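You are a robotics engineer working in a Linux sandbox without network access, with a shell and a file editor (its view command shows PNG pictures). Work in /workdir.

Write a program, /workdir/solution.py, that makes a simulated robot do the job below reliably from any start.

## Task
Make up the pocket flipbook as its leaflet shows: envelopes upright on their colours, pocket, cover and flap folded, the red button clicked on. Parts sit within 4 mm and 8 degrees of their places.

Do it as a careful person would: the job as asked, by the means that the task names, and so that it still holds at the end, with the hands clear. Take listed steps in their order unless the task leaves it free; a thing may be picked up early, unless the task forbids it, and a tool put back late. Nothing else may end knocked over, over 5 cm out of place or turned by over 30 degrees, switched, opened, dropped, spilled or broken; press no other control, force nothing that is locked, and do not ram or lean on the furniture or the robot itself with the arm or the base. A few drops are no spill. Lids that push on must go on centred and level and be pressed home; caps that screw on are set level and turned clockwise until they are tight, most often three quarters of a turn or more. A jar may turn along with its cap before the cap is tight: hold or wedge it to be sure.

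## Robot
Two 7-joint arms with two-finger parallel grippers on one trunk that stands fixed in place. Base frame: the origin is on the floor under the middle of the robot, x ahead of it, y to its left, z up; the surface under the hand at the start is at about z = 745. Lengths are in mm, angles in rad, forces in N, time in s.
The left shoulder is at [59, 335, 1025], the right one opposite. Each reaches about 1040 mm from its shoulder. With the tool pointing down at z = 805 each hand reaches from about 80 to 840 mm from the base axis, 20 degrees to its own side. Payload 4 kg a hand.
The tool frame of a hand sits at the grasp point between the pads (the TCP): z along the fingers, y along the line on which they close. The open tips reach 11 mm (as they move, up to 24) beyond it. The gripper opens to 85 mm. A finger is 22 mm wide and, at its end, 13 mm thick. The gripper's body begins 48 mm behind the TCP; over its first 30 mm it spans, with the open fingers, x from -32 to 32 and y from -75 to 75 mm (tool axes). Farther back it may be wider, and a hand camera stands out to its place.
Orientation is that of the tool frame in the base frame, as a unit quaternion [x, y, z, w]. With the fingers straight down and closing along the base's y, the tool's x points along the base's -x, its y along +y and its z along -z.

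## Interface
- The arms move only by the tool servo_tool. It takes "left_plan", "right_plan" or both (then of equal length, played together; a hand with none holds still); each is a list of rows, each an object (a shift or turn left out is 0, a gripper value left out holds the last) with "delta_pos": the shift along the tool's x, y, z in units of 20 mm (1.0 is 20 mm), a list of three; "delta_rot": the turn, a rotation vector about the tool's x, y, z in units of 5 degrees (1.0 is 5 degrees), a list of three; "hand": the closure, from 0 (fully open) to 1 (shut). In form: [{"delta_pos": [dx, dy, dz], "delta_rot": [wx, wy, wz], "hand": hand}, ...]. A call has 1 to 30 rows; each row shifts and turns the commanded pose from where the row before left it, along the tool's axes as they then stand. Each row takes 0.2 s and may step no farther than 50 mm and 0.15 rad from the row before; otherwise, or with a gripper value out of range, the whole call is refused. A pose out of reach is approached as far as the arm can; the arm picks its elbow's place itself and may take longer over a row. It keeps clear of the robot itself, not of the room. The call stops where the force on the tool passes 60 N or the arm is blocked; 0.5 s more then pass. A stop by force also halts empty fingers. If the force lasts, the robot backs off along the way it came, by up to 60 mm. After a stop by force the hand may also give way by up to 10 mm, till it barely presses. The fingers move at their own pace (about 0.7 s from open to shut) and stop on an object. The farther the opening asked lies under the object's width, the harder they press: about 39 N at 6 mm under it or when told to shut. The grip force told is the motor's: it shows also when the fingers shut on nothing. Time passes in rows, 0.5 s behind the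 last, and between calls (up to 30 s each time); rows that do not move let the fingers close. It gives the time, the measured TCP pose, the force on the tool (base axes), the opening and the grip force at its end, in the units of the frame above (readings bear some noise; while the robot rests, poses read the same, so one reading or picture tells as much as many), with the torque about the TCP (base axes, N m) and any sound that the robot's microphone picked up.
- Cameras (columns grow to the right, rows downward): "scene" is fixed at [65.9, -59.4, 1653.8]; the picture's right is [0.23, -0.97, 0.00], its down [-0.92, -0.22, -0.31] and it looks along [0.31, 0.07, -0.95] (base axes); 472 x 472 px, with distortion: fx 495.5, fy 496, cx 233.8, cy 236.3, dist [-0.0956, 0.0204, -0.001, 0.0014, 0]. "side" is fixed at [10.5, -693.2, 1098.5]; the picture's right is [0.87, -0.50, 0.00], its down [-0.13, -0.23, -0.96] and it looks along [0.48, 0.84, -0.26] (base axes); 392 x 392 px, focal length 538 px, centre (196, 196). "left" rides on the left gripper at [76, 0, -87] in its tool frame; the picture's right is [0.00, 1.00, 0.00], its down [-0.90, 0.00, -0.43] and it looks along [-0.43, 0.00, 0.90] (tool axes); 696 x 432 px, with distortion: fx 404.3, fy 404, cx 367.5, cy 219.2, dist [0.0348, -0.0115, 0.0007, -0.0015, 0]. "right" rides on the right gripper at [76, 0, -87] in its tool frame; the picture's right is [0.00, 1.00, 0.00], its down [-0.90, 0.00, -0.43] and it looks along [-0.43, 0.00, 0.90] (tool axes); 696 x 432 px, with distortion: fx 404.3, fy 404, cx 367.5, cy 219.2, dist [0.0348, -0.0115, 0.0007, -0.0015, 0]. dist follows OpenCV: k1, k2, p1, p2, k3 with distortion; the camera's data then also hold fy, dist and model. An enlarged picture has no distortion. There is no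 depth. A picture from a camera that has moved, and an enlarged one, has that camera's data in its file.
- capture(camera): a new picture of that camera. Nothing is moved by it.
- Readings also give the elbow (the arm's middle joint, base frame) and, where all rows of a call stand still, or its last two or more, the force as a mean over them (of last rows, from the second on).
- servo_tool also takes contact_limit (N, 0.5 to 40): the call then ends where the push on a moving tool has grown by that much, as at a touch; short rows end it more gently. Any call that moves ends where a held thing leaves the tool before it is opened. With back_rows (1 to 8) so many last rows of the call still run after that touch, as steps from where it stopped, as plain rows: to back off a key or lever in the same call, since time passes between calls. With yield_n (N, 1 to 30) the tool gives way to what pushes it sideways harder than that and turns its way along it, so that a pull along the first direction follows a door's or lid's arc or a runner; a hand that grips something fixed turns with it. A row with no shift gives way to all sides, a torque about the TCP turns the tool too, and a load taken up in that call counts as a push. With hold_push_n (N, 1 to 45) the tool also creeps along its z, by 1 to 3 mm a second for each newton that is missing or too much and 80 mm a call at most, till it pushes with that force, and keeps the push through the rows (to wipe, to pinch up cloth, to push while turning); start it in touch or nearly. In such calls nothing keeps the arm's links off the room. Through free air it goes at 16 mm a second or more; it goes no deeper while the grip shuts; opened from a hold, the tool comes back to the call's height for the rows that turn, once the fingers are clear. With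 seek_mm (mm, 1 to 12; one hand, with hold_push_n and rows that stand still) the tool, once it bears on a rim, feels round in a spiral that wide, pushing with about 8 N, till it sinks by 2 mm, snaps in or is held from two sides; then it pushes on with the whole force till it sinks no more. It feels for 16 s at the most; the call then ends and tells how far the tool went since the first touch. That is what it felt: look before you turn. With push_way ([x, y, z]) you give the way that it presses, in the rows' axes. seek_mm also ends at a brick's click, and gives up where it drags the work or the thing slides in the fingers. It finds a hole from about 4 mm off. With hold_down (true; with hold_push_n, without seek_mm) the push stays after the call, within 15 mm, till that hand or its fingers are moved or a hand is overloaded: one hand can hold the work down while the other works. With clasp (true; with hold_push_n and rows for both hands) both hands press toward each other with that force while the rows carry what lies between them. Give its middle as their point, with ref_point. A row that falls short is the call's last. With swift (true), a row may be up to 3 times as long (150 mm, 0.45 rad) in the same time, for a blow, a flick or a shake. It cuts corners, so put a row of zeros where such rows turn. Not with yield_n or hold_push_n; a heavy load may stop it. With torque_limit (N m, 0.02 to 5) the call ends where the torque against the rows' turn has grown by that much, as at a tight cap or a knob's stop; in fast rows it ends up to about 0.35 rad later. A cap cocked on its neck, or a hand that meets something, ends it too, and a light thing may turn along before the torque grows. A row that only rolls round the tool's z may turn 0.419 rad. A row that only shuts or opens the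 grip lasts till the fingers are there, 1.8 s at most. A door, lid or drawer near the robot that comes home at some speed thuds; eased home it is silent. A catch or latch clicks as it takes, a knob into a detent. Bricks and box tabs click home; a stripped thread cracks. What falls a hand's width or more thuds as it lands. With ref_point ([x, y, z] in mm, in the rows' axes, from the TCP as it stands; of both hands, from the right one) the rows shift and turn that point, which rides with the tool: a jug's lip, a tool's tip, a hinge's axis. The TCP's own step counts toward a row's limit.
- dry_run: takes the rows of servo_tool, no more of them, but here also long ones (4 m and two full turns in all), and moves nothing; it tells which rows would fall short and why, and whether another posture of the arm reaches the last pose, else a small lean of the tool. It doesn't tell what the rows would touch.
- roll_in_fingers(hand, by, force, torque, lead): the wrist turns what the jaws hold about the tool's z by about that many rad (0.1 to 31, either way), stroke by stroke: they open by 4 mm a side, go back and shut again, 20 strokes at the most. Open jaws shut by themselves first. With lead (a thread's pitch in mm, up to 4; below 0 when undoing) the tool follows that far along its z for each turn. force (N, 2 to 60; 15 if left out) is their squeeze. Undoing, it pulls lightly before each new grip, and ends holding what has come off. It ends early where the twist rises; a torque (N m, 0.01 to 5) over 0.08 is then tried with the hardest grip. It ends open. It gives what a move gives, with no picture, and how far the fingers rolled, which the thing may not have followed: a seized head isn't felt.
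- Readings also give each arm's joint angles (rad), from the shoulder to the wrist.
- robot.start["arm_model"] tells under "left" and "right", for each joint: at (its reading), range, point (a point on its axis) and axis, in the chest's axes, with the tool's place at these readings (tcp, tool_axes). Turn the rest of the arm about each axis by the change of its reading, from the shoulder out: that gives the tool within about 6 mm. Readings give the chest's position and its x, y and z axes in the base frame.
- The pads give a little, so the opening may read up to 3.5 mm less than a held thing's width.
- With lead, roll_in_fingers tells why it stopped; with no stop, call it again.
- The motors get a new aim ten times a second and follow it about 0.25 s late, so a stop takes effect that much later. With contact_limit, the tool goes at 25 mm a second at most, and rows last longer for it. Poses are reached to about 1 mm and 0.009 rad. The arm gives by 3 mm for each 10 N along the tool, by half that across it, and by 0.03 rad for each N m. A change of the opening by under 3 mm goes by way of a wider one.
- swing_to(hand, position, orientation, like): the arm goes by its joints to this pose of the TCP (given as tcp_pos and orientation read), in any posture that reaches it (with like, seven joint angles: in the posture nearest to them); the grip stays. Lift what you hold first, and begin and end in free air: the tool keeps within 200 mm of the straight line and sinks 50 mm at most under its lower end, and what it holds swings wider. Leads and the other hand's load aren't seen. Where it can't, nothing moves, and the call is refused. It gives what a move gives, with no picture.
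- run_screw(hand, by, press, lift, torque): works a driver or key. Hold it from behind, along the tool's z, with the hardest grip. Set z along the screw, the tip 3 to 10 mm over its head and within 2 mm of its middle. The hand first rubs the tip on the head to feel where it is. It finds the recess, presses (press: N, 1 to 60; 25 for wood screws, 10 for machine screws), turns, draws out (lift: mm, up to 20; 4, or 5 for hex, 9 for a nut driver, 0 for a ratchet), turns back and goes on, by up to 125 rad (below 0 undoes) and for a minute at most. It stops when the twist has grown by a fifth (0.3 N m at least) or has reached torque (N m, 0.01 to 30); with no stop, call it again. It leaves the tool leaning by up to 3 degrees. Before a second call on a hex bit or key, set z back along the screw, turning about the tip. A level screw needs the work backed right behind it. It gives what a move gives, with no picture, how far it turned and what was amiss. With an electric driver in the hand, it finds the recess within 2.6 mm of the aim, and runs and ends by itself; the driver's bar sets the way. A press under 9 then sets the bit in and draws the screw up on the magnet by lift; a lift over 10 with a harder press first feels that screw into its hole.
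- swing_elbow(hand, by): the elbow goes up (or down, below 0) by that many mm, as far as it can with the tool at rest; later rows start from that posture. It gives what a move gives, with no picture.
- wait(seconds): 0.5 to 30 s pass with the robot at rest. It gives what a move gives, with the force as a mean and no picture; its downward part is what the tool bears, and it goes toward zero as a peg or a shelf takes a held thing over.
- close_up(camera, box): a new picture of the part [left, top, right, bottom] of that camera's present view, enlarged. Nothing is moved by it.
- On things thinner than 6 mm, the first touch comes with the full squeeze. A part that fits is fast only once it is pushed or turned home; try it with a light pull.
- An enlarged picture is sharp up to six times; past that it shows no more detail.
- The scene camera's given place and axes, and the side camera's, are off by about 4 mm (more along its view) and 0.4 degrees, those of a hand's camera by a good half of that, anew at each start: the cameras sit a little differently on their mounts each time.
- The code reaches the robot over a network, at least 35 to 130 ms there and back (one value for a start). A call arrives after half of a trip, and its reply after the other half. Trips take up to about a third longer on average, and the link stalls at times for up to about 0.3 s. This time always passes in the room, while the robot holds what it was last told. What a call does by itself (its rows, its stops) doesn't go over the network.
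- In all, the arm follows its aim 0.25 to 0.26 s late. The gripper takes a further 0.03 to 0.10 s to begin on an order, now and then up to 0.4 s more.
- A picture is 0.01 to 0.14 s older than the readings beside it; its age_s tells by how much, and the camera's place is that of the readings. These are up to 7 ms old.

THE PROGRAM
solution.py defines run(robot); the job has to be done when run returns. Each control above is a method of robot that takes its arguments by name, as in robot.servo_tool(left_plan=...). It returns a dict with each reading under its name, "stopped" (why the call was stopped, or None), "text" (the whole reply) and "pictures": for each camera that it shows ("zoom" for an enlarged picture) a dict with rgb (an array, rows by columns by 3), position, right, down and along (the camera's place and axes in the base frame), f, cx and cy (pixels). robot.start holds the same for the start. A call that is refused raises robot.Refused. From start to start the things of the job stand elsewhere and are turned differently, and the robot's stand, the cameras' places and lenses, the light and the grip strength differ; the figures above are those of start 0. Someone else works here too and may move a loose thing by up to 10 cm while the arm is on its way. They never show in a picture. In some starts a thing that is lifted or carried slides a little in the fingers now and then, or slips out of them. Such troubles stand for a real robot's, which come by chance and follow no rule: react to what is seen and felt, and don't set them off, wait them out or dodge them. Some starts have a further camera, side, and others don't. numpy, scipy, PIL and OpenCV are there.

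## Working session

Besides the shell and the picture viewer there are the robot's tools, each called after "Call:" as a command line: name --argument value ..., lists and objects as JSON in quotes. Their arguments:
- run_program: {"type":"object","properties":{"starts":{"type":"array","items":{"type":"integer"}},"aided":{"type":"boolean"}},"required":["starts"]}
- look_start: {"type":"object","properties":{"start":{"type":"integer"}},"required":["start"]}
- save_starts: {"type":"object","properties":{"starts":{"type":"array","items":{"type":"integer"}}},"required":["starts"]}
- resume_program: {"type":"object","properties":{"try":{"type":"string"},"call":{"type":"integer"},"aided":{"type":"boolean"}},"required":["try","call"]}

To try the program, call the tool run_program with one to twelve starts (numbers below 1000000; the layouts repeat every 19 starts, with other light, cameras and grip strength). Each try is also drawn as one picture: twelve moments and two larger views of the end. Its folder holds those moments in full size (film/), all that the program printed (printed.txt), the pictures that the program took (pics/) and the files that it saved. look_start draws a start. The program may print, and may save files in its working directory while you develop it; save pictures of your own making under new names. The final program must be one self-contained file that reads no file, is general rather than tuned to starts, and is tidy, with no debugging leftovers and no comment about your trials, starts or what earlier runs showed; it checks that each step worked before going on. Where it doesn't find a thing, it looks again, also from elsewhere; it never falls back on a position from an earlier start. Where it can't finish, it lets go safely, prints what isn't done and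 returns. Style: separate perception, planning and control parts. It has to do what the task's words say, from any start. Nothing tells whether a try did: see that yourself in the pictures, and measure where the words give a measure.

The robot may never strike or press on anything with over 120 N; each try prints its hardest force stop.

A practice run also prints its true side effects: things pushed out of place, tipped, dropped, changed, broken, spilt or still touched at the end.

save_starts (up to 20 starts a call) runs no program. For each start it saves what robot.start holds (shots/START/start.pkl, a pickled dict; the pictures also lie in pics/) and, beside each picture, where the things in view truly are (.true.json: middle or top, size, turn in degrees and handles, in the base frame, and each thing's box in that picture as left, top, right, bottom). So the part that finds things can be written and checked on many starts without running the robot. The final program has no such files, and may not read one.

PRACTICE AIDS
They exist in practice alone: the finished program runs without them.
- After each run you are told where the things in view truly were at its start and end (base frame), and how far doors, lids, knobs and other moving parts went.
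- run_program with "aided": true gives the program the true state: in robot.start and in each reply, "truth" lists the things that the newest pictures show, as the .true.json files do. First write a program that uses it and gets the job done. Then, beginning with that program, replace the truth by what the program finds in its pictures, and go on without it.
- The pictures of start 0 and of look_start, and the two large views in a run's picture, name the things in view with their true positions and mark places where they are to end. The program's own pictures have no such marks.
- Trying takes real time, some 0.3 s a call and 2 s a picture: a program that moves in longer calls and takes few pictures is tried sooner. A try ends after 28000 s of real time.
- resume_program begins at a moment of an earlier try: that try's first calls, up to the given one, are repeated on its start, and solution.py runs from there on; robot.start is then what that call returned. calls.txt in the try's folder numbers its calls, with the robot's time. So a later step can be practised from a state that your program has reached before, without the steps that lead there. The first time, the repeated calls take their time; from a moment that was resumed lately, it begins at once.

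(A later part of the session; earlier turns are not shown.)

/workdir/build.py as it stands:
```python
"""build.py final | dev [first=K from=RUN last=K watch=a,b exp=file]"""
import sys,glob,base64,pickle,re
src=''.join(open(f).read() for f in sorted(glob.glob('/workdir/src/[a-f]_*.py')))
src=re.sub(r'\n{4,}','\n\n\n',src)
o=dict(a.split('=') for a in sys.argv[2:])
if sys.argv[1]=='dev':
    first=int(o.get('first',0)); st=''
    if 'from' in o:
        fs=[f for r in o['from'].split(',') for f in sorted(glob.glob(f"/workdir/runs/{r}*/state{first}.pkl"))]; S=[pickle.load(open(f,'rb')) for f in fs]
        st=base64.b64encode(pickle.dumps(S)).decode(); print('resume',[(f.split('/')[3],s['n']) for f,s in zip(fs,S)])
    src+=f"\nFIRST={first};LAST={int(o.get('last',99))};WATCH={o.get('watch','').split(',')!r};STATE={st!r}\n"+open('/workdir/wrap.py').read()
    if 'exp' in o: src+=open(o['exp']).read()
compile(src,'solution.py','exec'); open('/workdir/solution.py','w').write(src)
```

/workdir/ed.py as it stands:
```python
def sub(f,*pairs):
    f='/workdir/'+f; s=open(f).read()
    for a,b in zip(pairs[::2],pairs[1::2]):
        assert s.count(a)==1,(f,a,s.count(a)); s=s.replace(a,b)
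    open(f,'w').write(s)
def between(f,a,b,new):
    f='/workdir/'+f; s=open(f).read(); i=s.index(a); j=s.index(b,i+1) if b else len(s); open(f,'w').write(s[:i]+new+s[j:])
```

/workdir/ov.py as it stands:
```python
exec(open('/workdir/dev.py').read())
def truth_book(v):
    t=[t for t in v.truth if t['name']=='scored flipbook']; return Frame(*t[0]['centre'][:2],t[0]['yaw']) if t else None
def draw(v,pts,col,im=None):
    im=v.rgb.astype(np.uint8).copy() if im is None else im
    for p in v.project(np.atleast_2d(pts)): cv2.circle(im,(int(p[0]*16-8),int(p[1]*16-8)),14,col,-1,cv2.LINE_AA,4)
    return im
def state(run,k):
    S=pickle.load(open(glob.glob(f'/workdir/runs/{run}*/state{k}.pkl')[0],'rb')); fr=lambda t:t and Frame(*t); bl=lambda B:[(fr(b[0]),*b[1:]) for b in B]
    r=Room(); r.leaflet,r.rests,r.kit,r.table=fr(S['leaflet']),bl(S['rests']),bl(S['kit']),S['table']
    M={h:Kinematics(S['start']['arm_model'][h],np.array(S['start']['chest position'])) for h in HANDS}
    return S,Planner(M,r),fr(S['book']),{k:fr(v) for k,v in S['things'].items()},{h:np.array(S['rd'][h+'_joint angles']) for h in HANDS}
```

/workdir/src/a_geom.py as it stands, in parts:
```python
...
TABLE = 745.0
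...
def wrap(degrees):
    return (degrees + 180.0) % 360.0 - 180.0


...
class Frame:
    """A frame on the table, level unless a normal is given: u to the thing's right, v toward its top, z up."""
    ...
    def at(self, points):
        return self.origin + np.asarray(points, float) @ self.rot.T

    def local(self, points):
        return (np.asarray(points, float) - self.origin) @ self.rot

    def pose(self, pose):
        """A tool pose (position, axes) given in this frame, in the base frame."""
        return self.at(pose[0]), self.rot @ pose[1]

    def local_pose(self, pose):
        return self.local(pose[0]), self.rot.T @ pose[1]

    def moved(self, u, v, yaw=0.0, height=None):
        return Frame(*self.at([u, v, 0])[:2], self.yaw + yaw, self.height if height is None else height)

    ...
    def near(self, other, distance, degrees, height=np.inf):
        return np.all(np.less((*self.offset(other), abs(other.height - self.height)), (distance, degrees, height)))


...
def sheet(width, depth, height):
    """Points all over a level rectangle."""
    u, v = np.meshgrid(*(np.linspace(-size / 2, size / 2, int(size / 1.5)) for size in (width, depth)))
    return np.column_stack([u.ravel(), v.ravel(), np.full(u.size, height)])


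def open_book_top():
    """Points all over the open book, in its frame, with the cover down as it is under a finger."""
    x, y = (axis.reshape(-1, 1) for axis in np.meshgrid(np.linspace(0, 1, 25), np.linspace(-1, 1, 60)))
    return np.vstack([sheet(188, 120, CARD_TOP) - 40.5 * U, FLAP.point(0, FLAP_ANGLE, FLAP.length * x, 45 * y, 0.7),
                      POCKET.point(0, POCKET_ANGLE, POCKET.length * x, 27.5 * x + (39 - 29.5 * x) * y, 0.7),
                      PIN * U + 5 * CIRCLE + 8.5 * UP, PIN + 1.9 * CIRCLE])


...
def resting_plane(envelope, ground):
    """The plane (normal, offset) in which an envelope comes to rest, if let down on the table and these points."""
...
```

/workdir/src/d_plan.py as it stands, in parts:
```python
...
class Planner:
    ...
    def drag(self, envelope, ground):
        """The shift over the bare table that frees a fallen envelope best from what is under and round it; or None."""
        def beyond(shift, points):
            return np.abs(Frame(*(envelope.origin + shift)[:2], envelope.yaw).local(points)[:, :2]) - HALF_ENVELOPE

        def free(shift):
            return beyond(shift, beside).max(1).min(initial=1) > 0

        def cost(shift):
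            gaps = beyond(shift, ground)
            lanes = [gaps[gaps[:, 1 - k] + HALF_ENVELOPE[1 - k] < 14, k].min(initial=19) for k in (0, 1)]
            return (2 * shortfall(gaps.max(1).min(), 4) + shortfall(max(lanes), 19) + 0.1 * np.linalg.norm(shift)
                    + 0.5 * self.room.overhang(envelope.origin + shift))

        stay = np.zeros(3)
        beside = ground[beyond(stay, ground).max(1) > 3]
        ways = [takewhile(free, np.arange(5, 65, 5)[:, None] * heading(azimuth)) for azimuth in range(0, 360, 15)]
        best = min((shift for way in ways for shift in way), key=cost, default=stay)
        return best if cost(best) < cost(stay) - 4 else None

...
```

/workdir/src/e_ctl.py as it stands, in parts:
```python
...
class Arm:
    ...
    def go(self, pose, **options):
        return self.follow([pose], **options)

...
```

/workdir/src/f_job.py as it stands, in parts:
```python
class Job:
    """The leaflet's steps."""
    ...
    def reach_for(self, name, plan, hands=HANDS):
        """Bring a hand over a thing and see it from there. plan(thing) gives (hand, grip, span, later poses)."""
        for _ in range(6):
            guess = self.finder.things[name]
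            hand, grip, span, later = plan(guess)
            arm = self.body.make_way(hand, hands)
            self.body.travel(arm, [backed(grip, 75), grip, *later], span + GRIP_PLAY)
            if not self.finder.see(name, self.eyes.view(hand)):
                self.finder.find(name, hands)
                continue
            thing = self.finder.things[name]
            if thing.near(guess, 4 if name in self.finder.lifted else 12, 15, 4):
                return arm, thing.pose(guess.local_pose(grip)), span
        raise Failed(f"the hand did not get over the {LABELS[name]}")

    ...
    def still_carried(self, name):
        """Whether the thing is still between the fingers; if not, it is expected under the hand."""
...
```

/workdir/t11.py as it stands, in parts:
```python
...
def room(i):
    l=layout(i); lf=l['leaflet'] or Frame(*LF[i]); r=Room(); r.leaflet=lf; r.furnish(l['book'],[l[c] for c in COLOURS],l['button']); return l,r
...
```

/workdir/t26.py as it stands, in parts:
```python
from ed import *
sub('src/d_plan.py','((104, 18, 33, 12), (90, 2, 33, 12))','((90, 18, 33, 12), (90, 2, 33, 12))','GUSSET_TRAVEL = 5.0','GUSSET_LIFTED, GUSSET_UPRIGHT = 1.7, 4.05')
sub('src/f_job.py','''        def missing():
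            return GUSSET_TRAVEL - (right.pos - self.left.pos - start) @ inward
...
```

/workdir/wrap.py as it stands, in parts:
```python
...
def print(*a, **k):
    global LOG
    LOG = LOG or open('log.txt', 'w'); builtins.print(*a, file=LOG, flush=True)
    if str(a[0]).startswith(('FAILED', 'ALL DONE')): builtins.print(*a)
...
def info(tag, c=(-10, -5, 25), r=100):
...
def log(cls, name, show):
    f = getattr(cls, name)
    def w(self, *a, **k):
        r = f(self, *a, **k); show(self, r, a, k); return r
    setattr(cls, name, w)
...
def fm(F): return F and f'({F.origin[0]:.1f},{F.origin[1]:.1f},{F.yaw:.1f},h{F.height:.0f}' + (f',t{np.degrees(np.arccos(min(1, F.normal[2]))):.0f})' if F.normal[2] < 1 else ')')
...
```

Call:
resume_program --try "092_start181" --call 125 --aided true

```text
start 181: the program ran to its end; ended at 850 s after 314 calls; force stops 0; side effects: none; picture: runs/095_start181/film.png
truly, at the start (base frame, mm): scored flipbook middle [428.0, 43.0, 755.0], turned -67.0 degrees; hook-backed envelope middle [527.0, 235.0, 759.0], turned -103.0 degrees; hook-backed envelope middle [409.0, -123.0, 759.0], turned -86.0 degrees; hook-backed envelope middle [495.0, -117.0, 759.0], turned -86.0 degrees; hook-backed envelope middle [443.0, 255.0, 759.0], turned -103.0 degrees; closure button middle [338.0, -78.0, 751.0], turned -162.0 degrees; envelope rest middle [452.0, -120.0, 751.0], turned 4.0 degrees; snowy roof middle [472.0, 348.0, 775.0], turned -90.0 degrees; pocket flipbook leaflet middle [707.0, 24.0, 878.0], turned -95.0 degrees; scored flipbook closure flap middle [455.0, -22.0, 752.0], turned to 22.0 degrees (shut 90.0, open 0.0); envelope rest middle [485.0, 245.0, 751.0], turned -13.0 degrees; window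 wall middle [569.0, 380.0, 780.0], turned -90.0 degrees; scored flipbook wing middle [447.0, -2.0, 746.0], turned to -0.0 degrees (shut 90.0, open 0.0); tall fir half middle [631.0, 360.0, 797.0], turned -90.0 degrees; battery tea light middle [370.0, 355.0, 763.0], turned -90.0 degrees; scored flipbook cover middle [393.0, 129.0, 751.0], turned to 6.9 degrees (shut 90.0, open 0.0)
truly, at the end (base frame, mm): scored flipbook middle [428.0, 33.0, 755.0], turned -69.0 degrees; hook-backed envelope middle [425.0, 130.0, 751.0], turned -69.0 degrees; hook-backed envelope middle [337.0, -20.0, 752.0], turned -56.0 degrees; hook-backed envelope middle [459.0, 46.0, 748.0], turned -69.0 degrees; hook-backed envelope middle [400.0, 21.0, 748.0], turned -69.0 degrees; closure button middle [472.0, 153.0, 751.0], turned -163.0 degrees; battery tea light middle [370.0, 355.0, 763.0], turned -90.0 degrees; snowy roof middle [472.0, 348.0, 775.0], turned -90.0 degrees; village base middle [400.0, 580.0, 754.0], turned -90.0 degrees; short fir half middle [569.0, 464.0, 785.0], turned -90.0 degrees; window wall middle [569.0, 380.0, 780.0], turned -90.0 degrees; envelope rest middle [485.0, 245.0, 751.0], turned -13.0 degrees; gable wall middle [631.0, 444.0, 806.0], turned -90.0 degrees; tall fir half middle [631.0, 360.0, 797.0], turned -90.0 degrees; card holder middle [600.0, 580.0, 752.0], turned -90.0 degrees; scored flipbook cover middle [394.0, 120.0, 749.0], turned to 5.6 degrees (shut 90.0, open 0.0)
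truly, parts that move: scored flipbook closure flap turns from 90 (shut) to 0 (open) degrees: 22 at the start, 4 to 22 on the way, 10.9 at the end; scored flipbook wing turns from 90 (shut) to 0 (open) degrees: -0 at the start, -5.1 to 0.5 on the way, 0.4 at the end; scored flipbook cover turns from 90 (shut) to 0 (open) degrees: 6.9 at the start, 4.7 to 6.9 on the way, 5.6 at the end; scored flipbook spine turns from 90 (shut) to 0 (open) degrees: -0 at the start, -1.4 to 0.1 on the way, -1 at the end; scored flipbook gusset turns from 90 (shut) to 0 (open) degrees: 0.9 at the start, -6.9 to 0.9 on the way, -1.2 at the end; scored flipbook pocket turns from 90 (shut) to 0 (open) degrees: 20 at the start, 0.8 to 20 on the way, 8.4 at the end
taken after 1
drop 83 -65 -12 taken after 2
drop 80 -62 10 taken after 1
drop 70 -70 -15 taken after 2
drop 95 -55 0 taken after 5
drop 85 58 10 taken after 1
drop 60 -62 -10 taken after 1
drop 30 -85 0 taken after 1
drop 20 -105 15 FAILED the hand did not get over the green envelope
```

```bash
cd /workdir && cut -c1-150 runs/095_start181/log.txt | grep -v "snowflake\|book \|travel\|level<\|>>\|take_drop<put"
```

```text
 128 see green True (408.6,-123.7,-86.1,h13) err [-0.6  0.4] 0.1 z12 t0
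 134 close_on_envelope<take r grip  [145.3 -82.5  10.3] F [-0.  0.  2.] w62.1/18
   # drop g1 p20 s-0 c5 w0 f22 [0.1 0.2 0. ] 0.2 0 (r40.2 v32.4 n2.2 t0) (r-133.1 v-64.3 n18.5 t13)
   DROP 83 -65 -12 [(array([ 82.8, -63.8,   8. ]), 18)]
 144 see green True (402.8,-59.5,-80.0,h4,t11) err [-0.6  0. ] 0.0 z6 t18
 147 see green True (402.1,-58.8,-79.0,h8,t22) err [0.2 0.1] -1.0 z6 t18
   level [-0.08, -0.01, 0.0] [-0.1 -2.5] [ 82.7 -61.    2.8]
 158 close_on_envelope<take r grip  [ 82.1 -59.6   2.7] F [1. 1. 3.] w41.0/1
 159 take<take_drop r grip  [ 82.4 -61.    3. ] F [0. 0. 0.] w53.2/0
 159 TAKE FAILED green 1 [ 82.4 -61.    3. ] [ 0.2 -0.1  0.5]
 163 see green True (398.8,-61.8,-81.0,h4,t10) err [-0.6  1.5] 1.0 z4 t8
 167 see green True (399.8,-60.7,-81.0,h4,t10) err [0.3 0.3] 1.0 z4 t8
 DRAG [ 82.3 -64.6   3.8] [ -3.4 -24.8   0. ]
 168 drag_envelope<put_envelope l grip  [ 78.6 -84.4  74.1] F [-1.  0. -0.] w0.0/35
 170 drag_envelope<put_envelope l touch True [ 81.5 -70.    3. ] F [ 0. -0.  1.] w0.0/36
 171 drag_envelope<put_envelope l press  [ 78.1 -94.9   2.5] F [0. 0. 2.] w0.0/36
 176 see green True (382.4,-67.3,-81.0,h0) err [-1.2  0.8] 0.0 z-0 t0
 178 see green True (382.4,-67.4,-80.0,h0) err [-1.3  0.8] -1.0 z-0 t0
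   level [0.02, 0.0, 0.04] [0.2 0. ] [ 92.3 -85.4  -0.1]
 184 close_on_envelope<take r grip  [ 92.3 -85.    0.4] F [1. 0. 4.] w44.4/12
   # drop g1 p20 s-1 c5 w-1 f11 [-0.6  0.6  0. ] -0.7 0 (r39.4 v31.3 n2.2 t0) (r-131.9 v-61.7 n13.2 t7)
   DROP 80 -62 10 [(array([ 79.3, -62.2,   5. ]), 11)]
 196 see green True (400.2,-58.1,-56.0,h4,t11) err [-0.4  1.4] 0.0 z4 t11
 198 see green True (399.9,-58.0,-55.0,h4,t12) err [-0.2  1.7] -1.0 z4 t11
   level [0.04, 0.01, 0.03] [-11.5   0.8] [ 77.6 -50.3   2.9]
 206 close_on_envelope<take r grip  [ 77.  -49.7   2.8] F [1. 1. 2.] w62.6/14
   # drop g-1 p14 s-1 c5 w-0 f11 [0.1 1.7 0. ] -2.1 0 (r40.4 v31.3 n3.0 t0)
   DROP 70 -70 -15 [(array([ 70.9, -71.2,   2. ]), 1)]
 217 see green True (387.7,-53.7,-79.0,h0,t1) err [-0.7  0.5] 0.0 z0 t1
 219 see green True (387.0,-53.5,-79.0,h0,t1) err [-0.3  1. ] 0.0 z0 t1
   level [-0.04, 0.02, -0.02] [0. 1.] [ 71.7 -69.6   0.7]
 225 close_on_envelope<take r grip  [ 71.6 -69.2   2.1] F [ 2. -2. 10.] w59.6/4
 226 take<take_drop r grip  [ 71.9 -69.2   4.9] F [ 0.  0. -0.] w70.6/0
 226 TAKE FAILED green 1 [ 71.9 -69.2   4.9] [ 0.1 -0.2 -0.3]
 229 see green True (387.2,-50.8,-79.0,h0,t1) err [-0.6  0.9] 0.0 z0 t2
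 DRAG [ 72.1 -70.9   0.4] [  3.9 -24.7   0. ]
 230 drag_envelope<put_envelope r grip  [ 77.  -61.4  69.8] F [ 1.  0. -0.] w0.0/35
 232 drag_envelope<put_envelope r touch True [ 72.5 -70.3   3.1] F [-2.  0.  1.] w0.0/35
 233 drag_envelope<put_envelope r press  [ 76.5 -94.4   2.3] F [-0.  2.  3.] w0.0/34
 238 see green True (371.8,-59.0,-77.0,h0) err [-0.9  0.4] -2.0 z-0 t0
 240 see green True (371.8,-59.2,-78.0,h0) err [-1.1  0.4] -1.0 z-0 t0
   level [-0.01, 0.06, 0.02] [-0.2 -0. ] [ 74.9 -85.2   0.1]
 246 close_on_envelope<take r grip  [ 74.8 -85.2   0. ] F [-0. -1.  4.] w44.1/13
   # drop g1 p8 s-1 c5 w-0 f11 [-0.7  1.   0. ] -0.6 0 (r40.5 v31.3 n2.3 t0) (r-145.0 v-56.7 n18.5 t5)
   DROP 95 -55 0 [(array([ 93. , -56.7,   7. ]), 10)]
 259 see green True (405.8,-66.9,-70.0,h6,t10) err [-0.7  0.6] 0.0 z6 t10
 261 see green True (405.4,-66.6,-70.0,h6,t10) err [-0.3  0.9] 0.0 z6 t10
   level [0.05, 0.05, -0.05] [-7.9 -9. ] [ 93.4 -46.6   8.4]
 269 close_on_envelope<take r grip  [ 92.3 -46.5   8. ] F [-2. -0.  5.] w58.7/1
 270 take<take_drop r grip  [ 91.7 -47.   10.9] F [ 0. -0.  0.] w70.4/0
 270 TAKE FAILED green 1 [ 91.7 -47.   10.9] [ 0.  -0.2  0. ]
 273 see green True (407.9,-68.2,-70.0,h7,t10) err [-1.4 -0.4] 0.0 z6 t10
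 DRAG [ 95.5 -56.4   6.8] [-3.9 -3.2  0. ]
 274 drag_envelope<put_envelope r grip  [ 79.  -64.8  74.1] F [ 0.  1. -0.] w0.0/28
 276 drag_envelope<put_envelope r touch True [ 89.4 -64.    5. ] F [0. 1. 1.] w0.0/28
 277 drag_envelope<put_envelope r press  [ 85.3 -67.7   4.7] F [0. 1. 2.] w0.0/28
 281 see green True (403.1,-66.8,-71.0,h6,t10) err [-0.5  1.1] 0.0 z4 t9
 284 see green True (402.4,-67.2,-71.0,h6,t10) err [-0.6  1.8] 0.0 z4 t9
   level [0.02, 0.02, 0.01] [-1.1 -9. ] [ 95.5 -56.3   7.2]
 292 close_on_envelope<take r grip  [ 95.9 -55.9   7. ] F [1. 0. 4.] w59.2/2
 293 take<take_drop r grip  [ 95.1 -56.2  10.2] F [0. 0. 0.] w70.7/0
 293 TAKE FAILED green 2 [ 95.1 -56.2  10.2] [0.1 0.  0. ]
 296 see green True (405.6,-70.1,-70.0,h7,t11) err [-1.3 -0.1] -2.0 z6 t10
 298 see green True (405.8,-70.6,-70.0,h7,t11) err [-1.8 -0.2] -2.0 z6 t10
 DRAG [ 99.5 -56.    7.2] False
   level [0.07, 0.01, -0.01] [7.9 9.1] [ 98.7 -44.2   8.4]
 306 close_on_envelope<take r grip  [ 99.6 -43.4   8.2] F [ 0. -0.  5.] w58.8/1
 307 take<take_drop r grip  [ 99.  -44.9   9.5] F [0. 1. 0.] w71.5/0
 307 TAKE FAILED green 3 [ 99.  -44.9   9.5] [0.5 0.1 0.1]
 310 see green True (405.7,-73.3,-74.0,h7,t1) err [-0.9  1.6] -1.0 z6 t8
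 DRAG [ 98.9 -58.9   7. ] False
   level [0.16, 0.03, 0.01] [-1.6 -3.2] [ 99.2 -48.   10.6]
 318 close_on_envelope<take r grip  [100.8 -47.8  10.9] F [2. 0. 6.] w59.7/2
 319 take<take_drop r grip  [100.7 -48.   14.4] F [-0. -0. -0.] w71.3/0
 319 TAKE FAILED green 4 [100.7 -48.   14.4] [-0.6  0.2 -0.4]
 324 see green True (407.3,-74.4,-76.0,h7,t11) err [-2.4  0.2] 1.0 z6 t9
 DRAG [100.6 -57.6   7.4] False
   level [0.08, -0.0, 0.01] [6.6 0.1] [101.6 -55.7   1.4]
 333 close_on_envelope<take r grip  [101.2 -54.1   1.4] F [0. 2. 5.] w43.7/10
   # drop g1 p8 s-1 c5 w-1 f11 [-0.7  1.4  0. ] -0.1 0 (r40.4 v31.3 n2.6 t-0) (r-135.4 v56.5 n14.8 t7)
   DROP 85 58 10 [(array([83.8, 57.9,  5. ]), 11)]
 345 see green True (508.4,-20.7,-59.0,h5,t13) err [-0.7  2.2] 0.0 z4 t11
 347 see green True (508.6,-20.9,-59.0,h5,t13) err [-0.9  2.2] 0.0 z4 t11
   level [0.09, -0.03, 0.04] [12.3  0.9] [86.  42.8  3. ]
 355 close_on_envelope<take r grip  [86.2 43.4  2.9] F [-0.  1.  4.] w62.0/13
   # drop g1 p8 s-1 c5 w0 f11 [-0.5 -0.4  0. ] -0.1 0 (r40.1 v32.2 n2.6 t1) (r-111.2 v-59.2 n15.2 t-0)
   DROP 60 -62 -10 [(array([ 59.8, -59.7,   7. ]), 4)]
 366 see green True (391.3,-38.3,-81.0,h5,t5) err [-1.   0.9] 0.0 z6 t4
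 368 see green True (391.4,-38.4,-81.0,h5,t5) err [-1.1  0.9] 0.0 z6 t4
   level [0.0, 0.03, -0.01] [-1.   2.6] [ 61.6 -58.8   2. ]
 377 close_on_envelope<take r grip  [ 62.6 -57.9   2. ] F [-1. -1.  3.] w61.7/12
   # drop g0 p8 s-0 c5 w0 f11 [3.1 0.6 0. ] 0.2 0 (r40.5 v31.3 n1.7 t-0) (r-78.0 v-83.3 n12.9 t3)
   DROP 30 -85 0 [(array([ 30.6, -82.6,   6. ]), 8)]
 388 see green True (358.0,-18.9,-69.0,h4,t10) err [-0.5  0.9] 0.0 z4 t8
 390 see green True (357.9,-19.2,-69.0,h4,t10) err [-0.7  1.1] 0.0 z4 t8
   level [0.11, -0.01, 0.05] [16.8  1. ] [ 26.8 -83.4   4. ]
 398 close_on_envelope<take r grip  [ 26.3 -82.7   4.1] F [-0.  0.  6.] w62.2/13
   # drop g-1 p8 s-1 c6 w0 f11 [1.9 0.3 0. ] 1.0 0 (r40.3 v32.0 n2.4 t0) (r-67.8 v-103.9 n12.1 t4)
   DROP 20 -105 15 [(array([  20.5, -103.3,    7. ]), 9)]
 409 see green True (334.2,-23.1,-59.0,h12,t19) err [-2.8  3.5] 3.0 z6 t9
 412 see green True (335.9,-22.9,-59.0,h13,t19) err [-3.5  2. ] 3.0 z6 t9
 418 close_on_envelope<take r grip  [  30.  -102.1   11.9] F [-0.  0. -1.] w40.3/0
 419 take<take_drop r grip  [  29.3 -102.4   13.9] F [ 1.  0. -0.] w53.0/0
 419 TAKE FAILED green 1 [  29.3 -102.4   13.9] [ 0.2 -0.5 -0.2]
 423 see green True (336.0,-19.5,-55.0,h6,t11) err [1.  0.8] -1.0 z6 t9
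 426 see green True (332.0,-23.2,-60.0,h12,t17) err [-1.7  5.5] 4.0 z6 t9
 429 see green True (335.7,-19.3,-55.0,h6,t11) err [1.4 0.9] -1.0 z6 t9
 432 see green True (332.1,-23.6,-60.0,h12,t18) err [-2.1  5.6] 4.0 z6 t9
 435 see green True (335.9,-19.9,-54.0,h6,t11) err [0.8 1.1] -2.0 z6 t9
 438 see green True (332.3,-23.6,-61.0,h12,t17) err [-2.3  5.5] 5.0 z6 t9
FAILED the hand did not get over the green envelope
```

```bash
cd /workdir && cat > /tmp/e.py <<'E'
from ed import sub
sub('src/d_plan.py','''"""The shift over the bare table that frees a fallen envelope best from what is under and round it; or None."""''','''"""The shift along the table that frees a fallen envelope best from what is under and round it; or None."""''')
sub('src/d_plan.py','''        beside = ground[beyond(stay, ground).max(1) > 3]
''','''        beside = ground[(beyond(stay, ground).max(1) > 3) & (envelope.local(ground)[:, 2] > -1)]
        on_top = ground[:, 2] < TABLE + 0
'''.replace('        on_top = ground[:, 2] < TABLE + 0\n',''))
sub('src/f_job.py','''        for _ in range(6):
            guess = self.finder.things[name]''','''        for slack in (0, 0, 2, 4, 6, 8):
            guess = self.finder.things[name]''')
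sub('src/f_job.py','''thing.near(guess, 4 if name in self.finder.lifted else 12, 15, 4)''','''thing.near(guess, 4 + slack if name in self.finder.lifted else 12, 15, 4 + slack)''')
E
PYTHONPATH=. python /tmp/e.py; cat > t31.py <<'E'
exec(open('ov.py').read())
S,P,book,things,_=state('092_start181',5)
blocks=list(P.room.rests)
ground=np.vstack([book.at(open_book_top())]+[f.at(sheet(2*w,2*d,t)) for f,w,d,t in blocks])
print([ (book.local(f.origin),wrap(f.yaw-book.yaw)) for f,*_ in blocks])
for u,v,y in [(95,-56,-2),(99.5,-56,-2),(83,-64,-12),(20,-103,12),(60,-60,-10),(85,58,10),(90,0,0),(-130,-50,0),(-60,-70,0),(-140,20,0),(-40,0,0)]:
    e=book.moved(u,v,y,3); n,o=resting_plane(e,ground); z=(o-n[:2]@e.origin[:2])/n[2]; e=Frame(*e.origin[:2],e.yaw,z-TABLE,n)
    t=time.time(); r=P.drag(e,ground); print(u,v,y,fm(e),round(e.height),r is not None and r@book.rot,round(time.time()-t,2))
E
python t31.py
```

```text
[(array([-140.68,  165.08,    0.  ]), -36.0044264686903), (array([-191.05,   95.68,    0.  ]), -35.83683138458957), (array([172.97,  -1.44,   0.  ]), -18.84311943572237), (array([144.88, -82.46,   0.  ]), -18.846568622715722)]
95 -56 -2 (413.9,-67.2,-69.2) 14 [17.43 41.49  0.  ] 0.38
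99.5 -56 -2 (415.7,-71.4,-69.2) 14 [-19.84  -2.51   0.  ] 0.05
83 -64 -12 (401.9,-59.3,-79.2) 8 [-11.62 -27.66   0.  ] 0.24
20 -103 12 (341.6,-16.3,-55.2) 12 [ 27.66 -21.45   0.  ] 0.51
60 -60 -10 (396.7,-36.5,-77.2) 10 [ 27.66 -11.62   0.  ] 0.14
85 58 10 (515.2,-13.8,-57.2) 9 [ 3.39 24.77  0.  ] 0.99
90 0 0 (463.6,-40.9,-67.2) 13 [14.88  1.88  0.  ] 0.07
-130 -50 0 (332.3,142.5,-67.2) 1 [  4.39 -34.72   0.  ] 0.38
-60 -70 0 (341.0,70.2,-67.2) 2 [ -9.69 -23.05   0.  ] 0.17
-140 20 0 (393.0,178.9,-67.2) 1 [-29.76  -3.76   0.  ] 0.13
-40 0 0 (413.3,78.9,-67.2) 1 False 0.05
```

```bash
cd /workdir && cat > exp_m.py <<'E'

# own drop test: each envelope is let fall once on its way
DROPPED = set()
_lay = Job.lay_envelope
def lay_drop(self, arm, colour):
    if colour in DROPPED: return _lay(self, arm, colour)
    DROPPED.add(colour); rng = np.random.default_rng(int(self.book.origin[0] * 1000) + len(DROPPED))
    grip = self.finder.things[colour].local_pose(self.taken_at)
    end = self.book.moved(*(31 * grip[1][:2, 0] - [45, 0]), 0, 35).pose(grip); f = rng.uniform(0.15, 0.7)
    spin = Rotation.from_matrix(arm.aim_rot.T @ end[1]).as_rotvec()
    arm.go((arm.aim + f * (end[0] - arm.aim), arm.aim_rot @ Rotation.from_rotvec(f * spin).as_matrix()), step=25)
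    arm.grip(self.span + 4); info('drop', c=self.book.local(arm.pos) * [1, 1, 0], r=60)
    print('   DROP', colour, [(self.book.local(t['centre']), t['tilt']) for t in INFO if 'hook' in t['name'] and np.linalg.norm((t['centre'] - arm.pos)[:2]) < 30][:1])
    return self.still_carried(colour)
Job.lay_envelope = lay_drop
E
python build.py dev exp=exp_m.py; cat > dr.sh <<'E'
for f in /workdir/runs/$1*/log.txt; do echo "-- $(echo $f | cut -d/ -f4)"; grep -hE "DROP|DRAG|FAILED|ALL DONE|# done9" $f | sed 's/(array//; s/  */ /g' | cut -c1-90; done
E
```

```text
(no output)
```

Call:
run_program --starts '[187,188,189,190,191,192]' --aided true

```text
start 187: the program ran to its end; ended at 809 s after 437 calls; force stops 0; side effects: none; picture: runs/096_start187/film.png
truly, at the start (base frame, mm): scored flipbook middle [429.0, -41.0, 755.0], turned -100.0 degrees; hook-backed envelope middle [398.0, 151.0, 759.0], turned -88.0 degrees; hook-backed envelope middle [331.0, -211.0, 759.0], turned -110.0 degrees; hook-backed envelope middle [412.0, -240.0, 759.0], turned -110.0 degrees; hook-backed envelope middle [312.0, 148.0, 759.0], turned -88.0 degrees; closure button middle [368.0, -125.0, 751.0], turned 73.0 degrees; pocket flipbook leaflet middle [629.0, -63.0, 878.0], turned -86.0 degrees; envelope rest middle [372.0, -226.0, 751.0], turned -20.0 degrees; scored flipbook closure flap middle [417.0, -110.0, 752.0], turned to 22.0 degrees (shut 90.0, open 0.0); scored flipbook wing middle [420.0, -89.0, 746.0], turned to -0.0 degrees (shut 90.0, open 0.0); snowy roof middle [422.0, 248.0, 775.0], turned -90.0 degrees; scored flipbook pocket middle [349.0, -39.0, 751.0], turned to 20.0 degrees (shut 90.0, open 0.0); scored flipbook gusset middle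 [367.0, -30.0, 746.0], turned to -0.0 degrees (shut 90.0, open 0.0); scored flipbook spine middle [437.0, 6.0, 746.0], turned to -0.0 degrees (shut 90.0, open 0.0); window wall middle [519.0, 280.0, 780.0], turned -90.0 degrees; envelope rest middle [355.0, 150.0, 751.0], turned 2.0 degrees
truly, at the end (base frame, mm): scored flipbook middle [425.0, -44.0, 755.0], turned -97.0 degrees; hook-backed envelope middle [456.0, -46.0, 753.0], turned 83.0 degrees; hook-backed envelope middle [398.0, -39.0, 753.0], turned 83.0 degrees; hook-backed envelope middle [455.0, -47.0, 748.0], turned -97.0 degrees; hook-backed envelope middle [394.0, -40.0, 748.0], turned -97.0 degrees; closure button middle [422.0, -63.0, 764.0], turned 6.0 degrees; village base middle [350.0, 480.0, 754.0], turned -90.0 degrees; door wall middle [519.0, 448.0, 796.0], turned -90.0 degrees; short fir half middle [519.0, 364.0, 785.0], turned -90.0 degrees; window wall middle [519.0, 532.0, 790.0], turned -90.0 degrees; battery tea light middle [320.0, 255.0, 763.0], turned -90.0 degrees; snowy roof middle [422.0, 248.0, 775.0], turned -90.0 degrees; window wall middle [519.0, 280.0, 780.0], turned -90.0 degrees; window wall middle [581.0, 428.0, 790.0], turned -90.0 degrees; envelope rest middle [372.0, -226.0, 751.0], turned -20.0 degrees; gable wall middle [581.0, 344.0, 806.0], turned -90.0 degrees
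truly, parts that move: scored flipbook closure flap turns from 90 (shut) to 0 (open) degrees: 22 at the start, -0.2 to 91.8 on the way, 88.7 at the end; scored flipbook wing turns from 90 (shut) to 0 (open) degrees: -0 at the start, -2.4 to 107 on the way, 90.4 at the end; scored flipbook pocket turns from 90 (shut) to 0 (open) degrees: 20 at the start, 19.8 to 104.5 on the way, 103.1 at the end; scored flipbook gusset turns from 90 (shut) to 0 (open) degrees: -0 at the start, -0 to 81.9 on the way, 75.4 at the end; scored flipbook spine turns from 90 (shut) to 0 (open) degrees: -0 at the start, -3.1 to 99.9 on the way, 86.4 at the end; scored flipbook cover turns from 90 (shut) to 0 (open) degrees: 6.9 at the start, 1.6 to 104.4 on the way, 93.3 at the end
ALL DONE 437 808.6

start 188: the program ran to its end; ended at 712 s after 384 calls; force stops 0; side effects: none; picture: runs/096_start188/film.png
truly, at the start (base frame, mm): scored flipbook middle [437.0, -16.0, 755.0], turned -104.0 degrees; hook-backed envelope middle [440.0, 177.0, 759.0], turned -70.0 degrees; hook-backed envelope middle [452.0, -202.0, 759.0], turned -75.0 degrees; hook-backed envelope middle [535.0, -180.0, 759.0], turned -75.0 degrees; hook-backed envelope middle [360.0, 147.0, 759.0], turned -70.0 degrees; closure button middle [317.0, -11.0, 751.0], turned 150.0 degrees; snowy roof middle [472.0, 298.0, 775.0], turned -90.0 degrees; envelope rest middle [493.0, -191.0, 751.0], turned 15.0 degrees; window wall middle [569.0, 330.0, 780.0], turned -90.0 degrees; envelope rest middle [400.0, 162.0, 751.0], turned 20.0 degrees; tall fir half middle [631.0, 310.0, 797.0], turned -90.0 degrees; scored flipbook cover middle [459.0, 75.0, 751.0], turned to 6.9 degrees (shut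 90.0, open 0.0); scored flipbook spine middle [448.0, 31.0, 746.0], turned to -0.0 degrees (shut 90.0, open 0.0); pocket flipbook leaflet middle [710.0, 7.0, 878.0], turned -88.0 degrees; battery tea light middle [370.0, 305.0, 763.0], turned -90.0 degrees; gable wall middle [631.0, 394.0, 806.0], turned -90.0 degrees
truly, at the end (base frame, mm): scored flipbook middle [438.0, -13.0, 755.0], turned -103.0 degrees; hook-backed envelope middle [469.0, -18.0, 753.0], turned 77.0 degrees; hook-backed envelope middle [408.0, -4.0, 753.0], turned 77.0 degrees; hook-backed envelope middle [469.0, -20.0, 748.0], turned -104.0 degrees; hook-backed envelope middle [406.0, -6.0, 748.0], turned -104.0 degrees; closure button middle [433.0, -31.0, 764.0], turned 110.0 degrees; village base middle [400.0, 530.0, 754.0], turned -90.0 degrees; battery tea light middle [370.0, 305.0, 763.0], turned -90.0 degrees; snowy roof middle [472.0, 298.0, 775.0], turned -90.0 degrees; door wall middle [569.0, 498.0, 796.0], turned -90.0 degrees; short fir half middle [569.0, 414.0, 785.0], turned -90.0 degrees; window wall middle [569.0, 330.0, 780.0], turned -90.0 degrees; window wall middle [569.0, 582.0, 790.0], turned -90.0 degrees; gable wall middle [631.0, 394.0, 806.0], turned -90.0 degrees; window wall middle [631.0, 478.0, 790.0], turned -90.0 degrees; envelope rest middle [400.0, 162.0, 751.0], turned 20.0 degrees
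truly, parts that move: scored flipbook cover turns from 90 (shut) to 0 (open) degrees: 6.9 at the start, 2.8 to 97.5 on the way, 90.6 at the end; scored flipbook spine turns from 90 (shut) to 0 (open) degrees: -0 at the start, -3.1 to 99.9 on the way, 89.1 at the end; scored flipbook closure flap turns from 90 (shut) to 0 (open) degrees: 22 at the start, -0.2 to 91.7 on the way, 90.1 at the end; scored flipbook wing turns from 90 (shut) to 0 (open) degrees: -0 at the start, -2.7 to 106 on the way, 89 at the end; scored flipbook gusset turns from 90 (shut) to 0 (open) degrees: -0 at the start, -0 to 94.4 on the way, 92 at the end; scored flipbook pocket turns from 90 (shut) to 0 (open) degrees: 20 at the start, 14.2 to 93.4 on the way, 86.7 at the end
ALL DONE 384 711.6

start 189: the program ran to its end; ended at 305 s after 174 calls; force stops 0; side effects: none; picture: runs/096_start189/film.png
truly, at the start (base frame, mm): scored flipbook middle [354.0, -19.0, 755.0], turned -94.0 degrees; hook-backed envelope middle [424.0, 174.0, 759.0], turned -109.0 degrees; hook-backed envelope middle [359.0, -179.0, 759.0], turned -101.0 degrees; hook-backed envelope middle [444.0, -196.0, 759.0], turned -101.0 degrees; hook-backed envelope middle [342.0, 201.0, 759.0], turned -109.0 degrees; closure button middle [248.0, -142.0, 751.0], turned -127.0 degrees; envelope rest middle [402.0, -188.0, 751.0], turned -11.0 degrees; scored flipbook closure flap middle [349.0, -89.0, 752.0], turned to 22.0 degrees (shut 90.0, open 0.0); pocket flipbook leaflet middle [639.0, -14.0, 878.0], turned -90.0 degrees; scored flipbook wing middle [351.0, -67.0, 746.0], turned to -0.0 degrees (shut 90.0, open 0.0); envelope rest middle [383.0, 188.0, 751.0], turned -19.0 degrees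; scored flipbook cover middle [359.0, 74.0, 751.0], turned to 6.9 degrees (shut 90.0, open 0.0); snowy roof middle [372.0, 298.0, 775.0], turned -90.0 degrees; tall fir half middle [531.0, 310.0, 797.0], turned -90.0 degrees; window wall middle [469.0, 330.0, 780.0], turned -90.0 degrees; scored flipbook spine middle [357.0, 29.0, 746.0], turned to -0.0 degrees (shut 90.0, open 0.0)
truly, at the end (base frame, mm): scored flipbook middle [354.0, -16.0, 755.0], turned -94.0 degrees; hook-backed envelope middle [391.0, 76.0, 751.0], turned -94.0 degrees; hook-backed envelope middle [359.0, -179.0, 759.0], turned -101.0 degrees; hook-backed envelope middle [398.0, -99.0, 756.0], turned -94.0 degrees; hook-backed envelope middle [324.0, -13.0, 748.0], turned -93.0 degrees; closure button middle [443.0, 61.0, 751.0], turned -127.0 degrees; short fir half middle [469.0, 414.0, 785.0], turned -90.0 degrees; door wall middle [469.0, 498.0, 796.0], turned -90.0 degrees; snowy roof middle [372.0, 298.0, 775.0], turned -90.0 degrees; village base middle [300.0, 530.0, 754.0], turned -90.0 degrees; window wall middle [469.0, 330.0, 780.0], turned -90.0 degrees; battery tea light middle [270.0, 305.0, 763.0], turned -90.0 degrees; gable wall middle [531.0, 394.0, 806.0], turned -90.0 degrees; window wall middle [531.0, 478.0, 790.0], turned -90.0 degrees; tall fir half middle [531.0, 310.0, 797.0], turned -90.0 degrees; card holder middle [500.0, 530.0, 752.0], turned -90.0 degrees
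truly, parts that move: scored flipbook closure flap turns from 90 (shut) to 0 (open) degrees: 22 at the start, 21.2 to 22 on the way, 21.2 at the end; scored flipbook wing turns from 90 (shut) to 0 (open) degrees: -0 at the start, -0.6 to 0.5 on the way, -0.6 at the end; scored flipbook cover turns from 90 (shut) to 0 (open) degrees: 6.9 at the start, 3.1 to 6.9 on the way, 4.5 at the end; scored flipbook spine turns from 90 (shut) to 0 (open) degrees: -0 at the start, -3.1 to 0.5 on the way, -0 at the end; scored flipbook gusset turns from 90 (shut) to 0 (open) degrees: -0 at the start, -0 to 0.9 on the way, 0.9 at the end; scored flipbook pocket turns from 90 (shut) to 0 (open) degrees: 20 at the start, 20 to 20 on the way, 20 at the end
FAILED the blue envelope the blue envelope was not found

start 190: the program ran to its end; ended at 776 s after 419 calls; force stops 0; side effects: none; picture: runs/096_start190/film.png
truly, at the start (base frame, mm): scored flipbook middle [326.0, 0.0, 755.0], turned -69.0 degrees; hook-backed envelope middle [450.0, 196.0, 759.0], turned -83.0 degrees; hook-backed envelope middle [347.0, -198.0, 759.0], turned -85.0 degrees; hook-backed envelope middle [432.0, -191.0, 759.0], turned -85.0 degrees; hook-backed envelope middle [365.0, 185.0, 759.0], turned -83.0 degrees; closure button middle [485.0, 4.0, 751.0], turned -83.0 degrees; envelope rest middle [390.0, -194.0, 751.0], turned 5.0 degrees; envelope rest middle [407.0, 190.0, 751.0], turned 7.0 degrees; snowy roof middle [372.0, 298.0, 775.0], turned -90.0 degrees; window wall middle [469.0, 330.0, 780.0], turned -90.0 degrees; tall fir half middle [531.0, 310.0, 797.0], turned -90.0 degrees; pocket flipbook leaflet middle [636.0, 41.0, 878.0], turned -89.0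 degrees; scored flipbook closure flap middle [351.0, -66.0, 752.0], turned to 22.0 degrees (shut 90.0, open 0.0); scored flipbook cover middle [292.0, 87.0, 751.0], turned to 6.9 degrees (shut 90.0, open 0.0); gable wall middle [531.0, 394.0, 806.0], turned -90.0 degrees; scored flipbook wing middle [344.0, -45.0, 746.0], turned to -0.0 degrees (shut 90.0, open 0.0)
truly, at the end (base frame, mm): scored flipbook middle [352.0, -13.0, 755.0], turned -77.0 degrees; hook-backed envelope middle [380.0, -2.0, 753.0], turned 103.0 degrees; hook-backed envelope middle [320.0, -17.0, 753.0], turned 102.0 degrees; hook-backed envelope middle [383.0, -5.0, 748.0], turned -78.0 degrees; hook-backed envelope middle [323.0, -20.0, 748.0], turned -77.0 degrees; closure button middle [357.0, -32.0, 764.0], turned -25.0 degrees; short fir half middle [469.0, 414.0, 785.0], turned -90.0 degrees; snowy roof middle [372.0, 298.0, 775.0], turned -90.0 degrees; village base middle [300.0, 530.0, 754.0], turned -90.0 degrees; window wall middle [469.0, 330.0, 780.0], turned -90.0 degrees; battery tea light middle [270.0, 305.0, 763.0], turned -90.0 degrees; gable wall middle [531.0, 394.0, 806.0], turned -90.0 degrees; tall fir half middle [531.0, 310.0, 797.0], turned -90.0 degrees; card holder middle [500.0, 530.0, 752.0], turned -90.0 degrees; envelope rest middle [390.0, -194.0, 751.0], turned 5.0 degrees; envelope rest middle [407.0, 190.0, 751.0], turned 7.0 degrees
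truly, parts that move: scored flipbook closure flap turns from 90 (shut) to 0 (open) degrees: 22 at the start, -0.3 to 94.9 on the way, 92.9 at the end; scored flipbook cover turns from 90 (shut) to 0 (open) degrees: 6.9 at the start, 2.9 to 107.3 on the way, 93.9 at the end; scored flipbook wing turns from 90 (shut) to 0 (open) degrees: -0 at the start, -5.2 to 105.4 on the way, 86.2 at the end; scored flipbook spine turns from 90 (shut) to 0 (open) degrees: -0 at the start, -3.2 to 99.9 on the way, 85.8 at the end; scored flipbook gusset turns from 90 (shut) to 0 (open) degrees: -0 at the start, -6 to 93.5 on the way, 89.3 at the end; scored flipbook pocket turns from 90 (shut) to 0 (open) degrees: 20 at the start, 4.7 to 97.2 on the way, 89.5 at the end
ALL DONE 419 775.8

start 191: the program ran to its end; ended at 764 s after 393 calls; force stops 0; side effects: none; picture: runs/096_start191/film.png
truly, at the start (base frame, mm): scored flipbook middle [380.0, -39.0, 755.0], turned -78.0 degrees; hook-backed envelope middle [354.0, 173.0, 759.0], turned -82.0 degrees; hook-backed envelope middle [367.0, -174.0, 759.0], turned -81.0 degrees; hook-backed envelope middle [452.0, -160.0, 759.0], turned -81.0 degrees; hook-backed envelope middle [269.0, 162.0, 759.0], turned -82.0 degrees; closure button middle [488.0, -29.0, 751.0], turned -103.0 degrees; envelope rest middle [409.0, -167.0, 751.0], turned 9.0 degrees; scored flipbook closure flap middle [395.0, -108.0, 752.0], turned to 22.0 degrees (shut 90.0, open 0.0); pocket flipbook leaflet middle [643.0, 15.0, 878.0], turned -89.0 degrees; scored flipbook cover middle [362.0, 52.0, 751.0], turned to 6.9 degrees (shut 90.0, open 0.0); scored flipbook wing middle [390.0, -87.0, 746.0], turned to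 -0.0 degrees (shut 90.0, open 0.0); scored flipbook spine middle [371.0, 8.0, 746.0], turned to -0.0 degrees (shut 90.0, open 0.0); envelope rest middle [312.0, 168.0, 751.0], turned 8.0 degrees; tall fir half middle [531.0, 310.0, 797.0], turned -90.0 degrees; snowy roof middle [372.0, 298.0, 775.0], turned -90.0 degrees; window wall middle [469.0, 330.0, 780.0], turned -90.0 degrees
truly, at the end (base frame, mm): scored flipbook middle [378.0, -28.0, 755.0], turned -85.0 degrees; hook-backed envelope middle [408.0, -24.0, 753.0], turned 94.0 degrees; hook-backed envelope middle [348.0, -28.0, 753.0], turned 94.0 degrees; hook-backed envelope middle [410.0, -24.0, 748.0], turned -86.0 degrees; hook-backed envelope middle [348.0, -30.0, 748.0], turned -86.0 degrees; closure button middle [380.0, -47.0, 764.0], turned -53.0 degrees; door wall middle [469.0, 498.0, 796.0], turned -90.0 degrees; short fir half middle [469.0, 414.0, 785.0], turned -90.0 degrees; snowy roof middle [372.0, 298.0, 775.0], turned -90.0 degrees; village base middle [300.0, 530.0, 754.0], turned -90.0 degrees; window wall middle [469.0, 330.0, 780.0], turned -90.0 degrees; gable wall middle [531.0, 394.0, 806.0], turned -90.0 degrees; battery tea light middle [270.0, 305.0, 763.0], turned -90.0 degrees; window wall middle [469.0, 582.0, 790.0], turned -90.0 degrees; window wall middle [531.0, 478.0, 790.0], turned -90.0 degrees; tall fir half middle [531.0, 310.0, 797.0], turned -90.0 degrees
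truly, parts that move: scored flipbook closure flap turns from 90 (shut) to 0 (open) degrees: 22 at the start, -0.3 to 94.6 on the way, 92.3 at the end; scored flipbook cover turns from 90 (shut) to 0 (open) degrees: 6.9 at the start, 2.9 to 102.3 on the way, 89.4 at the end; scored flipbook wing turns from 90 (shut) to 0 (open) degrees: -0 at the start, -1.9 to 104.3 on the way, 86.8 at the end; scored flipbook spine turns from 90 (shut) to 0 (open) degrees: -0 at the start, -3.2 to 99.9 on the way, 90.3 at the end; scored flipbook gusset turns from 90 (shut) to 0 (open) degrees: -0 at the start, -2.3 to 87 on the way, 83.6 at the end; scored flipbook pocket turns from 90 (shut) to 0 (open) degrees: 20 at the start, 16.8 to 98.5 on the way, 95.2 at the end
ALL DONE 393 763.4

start 192: the program ran to its end; ended at 869 s after 456 calls; force stops 0; side effects: none; picture: runs/096_start192/film.png
truly, at the start (base frame, mm): scored flipbook middle [360.0, -34.0, 755.0], turned -102.0 degrees; hook-backed envelope middle [371.0, 179.0, 759.0], turned -90.0 degrees; hook-backed envelope middle [322.0, -186.0, 759.0], turned -90.0 degrees; hook-backed envelope middle [408.0, -186.0, 759.0], turned -90.0 degrees; hook-backed envelope middle [285.0, 180.0, 759.0], turned -90.0 degrees; closure button middle [268.0, -116.0, 751.0], turned 43.0 degrees; pocket flipbook leaflet middle [570.0, -16.0, 878.0], turned -95.0 degrees; envelope rest middle [365.0, -186.0, 751.0], turned 0.0 degrees; scored flipbook closure flap middle [345.0, -102.0, 752.0], turned to 22.0 degrees (shut 90.0, open 0.0); snowy roof middle [372.0, 298.0, 775.0], turned -90.0 degrees; window wall middle [469.0, 330.0, 780.0], turned -90.0 degrees; tall fir half middle [531.0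, 310.0, 797.0], turned -90.0 degrees; envelope rest middle [328.0, 179.0, 751.0], turned 0.0 degrees; scored flipbook wing middle [350.0, -81.0, 746.0], turned to -0.0 degrees (shut 90.0, open 0.0); scored flipbook cover middle [379.0, 58.0, 751.0], turned to 6.9 degrees (shut 90.0, open 0.0); gable wall middle [531.0, 394.0, 806.0], turned -90.0 degrees
truly, at the end (base frame, mm): scored flipbook middle [362.0, -38.0, 755.0], turned -96.0 degrees; hook-backed envelope middle [394.0, -39.0, 753.0], turned 85.0 degrees; hook-backed envelope middle [332.0, -34.0, 753.0], turned 84.0 degrees; hook-backed envelope middle [394.0, -41.0, 748.0], turned -96.0 degrees; hook-backed envelope middle [332.0, -33.0, 748.0], turned -96.0 degrees; closure button middle [360.0, -57.0, 764.0], turned 173.0 degrees; short fir half middle [469.0, 414.0, 785.0], turned -90.0 degrees; door wall middle [469.0, 498.0, 796.0], turned -90.0 degrees; snowy roof middle [372.0, 298.0, 775.0], turned -90.0 degrees; village base middle [300.0, 530.0, 754.0], turned -90.0 degrees; window wall middle [469.0, 330.0, 780.0], turned -90.0 degrees; gable wall middle [531.0, 394.0, 806.0], turned -90.0 degrees; battery tea light middle [270.0, 305.0, 763.0], turned -90.0 degrees; window wall middle [469.0, 582.0, 790.0], turned -90.0 degrees; window wall middle [531.0, 478.0, 790.0], turned -90.0 degrees; tall fir half middle [531.0, 310.0, 797.0], turned -90.0 degrees
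truly, parts that move: scored flipbook closure flap turns from 90 (shut) to 0 (open) degrees: 22 at the start, -0.3 to 91.8 on the way, 89.8 at the end; scored flipbook wing turns from 90 (shut) to 0 (open) degrees: -0 at the start, -2.2 to 97.9 on the way, 89.3 at the end; scored flipbook cover turns from 90 (shut) to 0 (open) degrees: 6.9 at the start, 2.8 to 92.4 on the way, 88.9 at the end; scored flipbook spine turns from 90 (shut) to 0 (open) degrees: -0 at the start, -3.2 to 99.9 on the way, 90.8 at the end; scored flipbook gusset turns from 90 (shut) to 0 (open) degrees: -0 at the start, -0 to 90.9 on the way, 87.5 at the end; scored flipbook pocket turns from 90 (shut) to 0 (open) degrees: 20 at the start, 13.9 to 94.6 on the way, 91.2 at the end
ALL DONE 456 868.5
```

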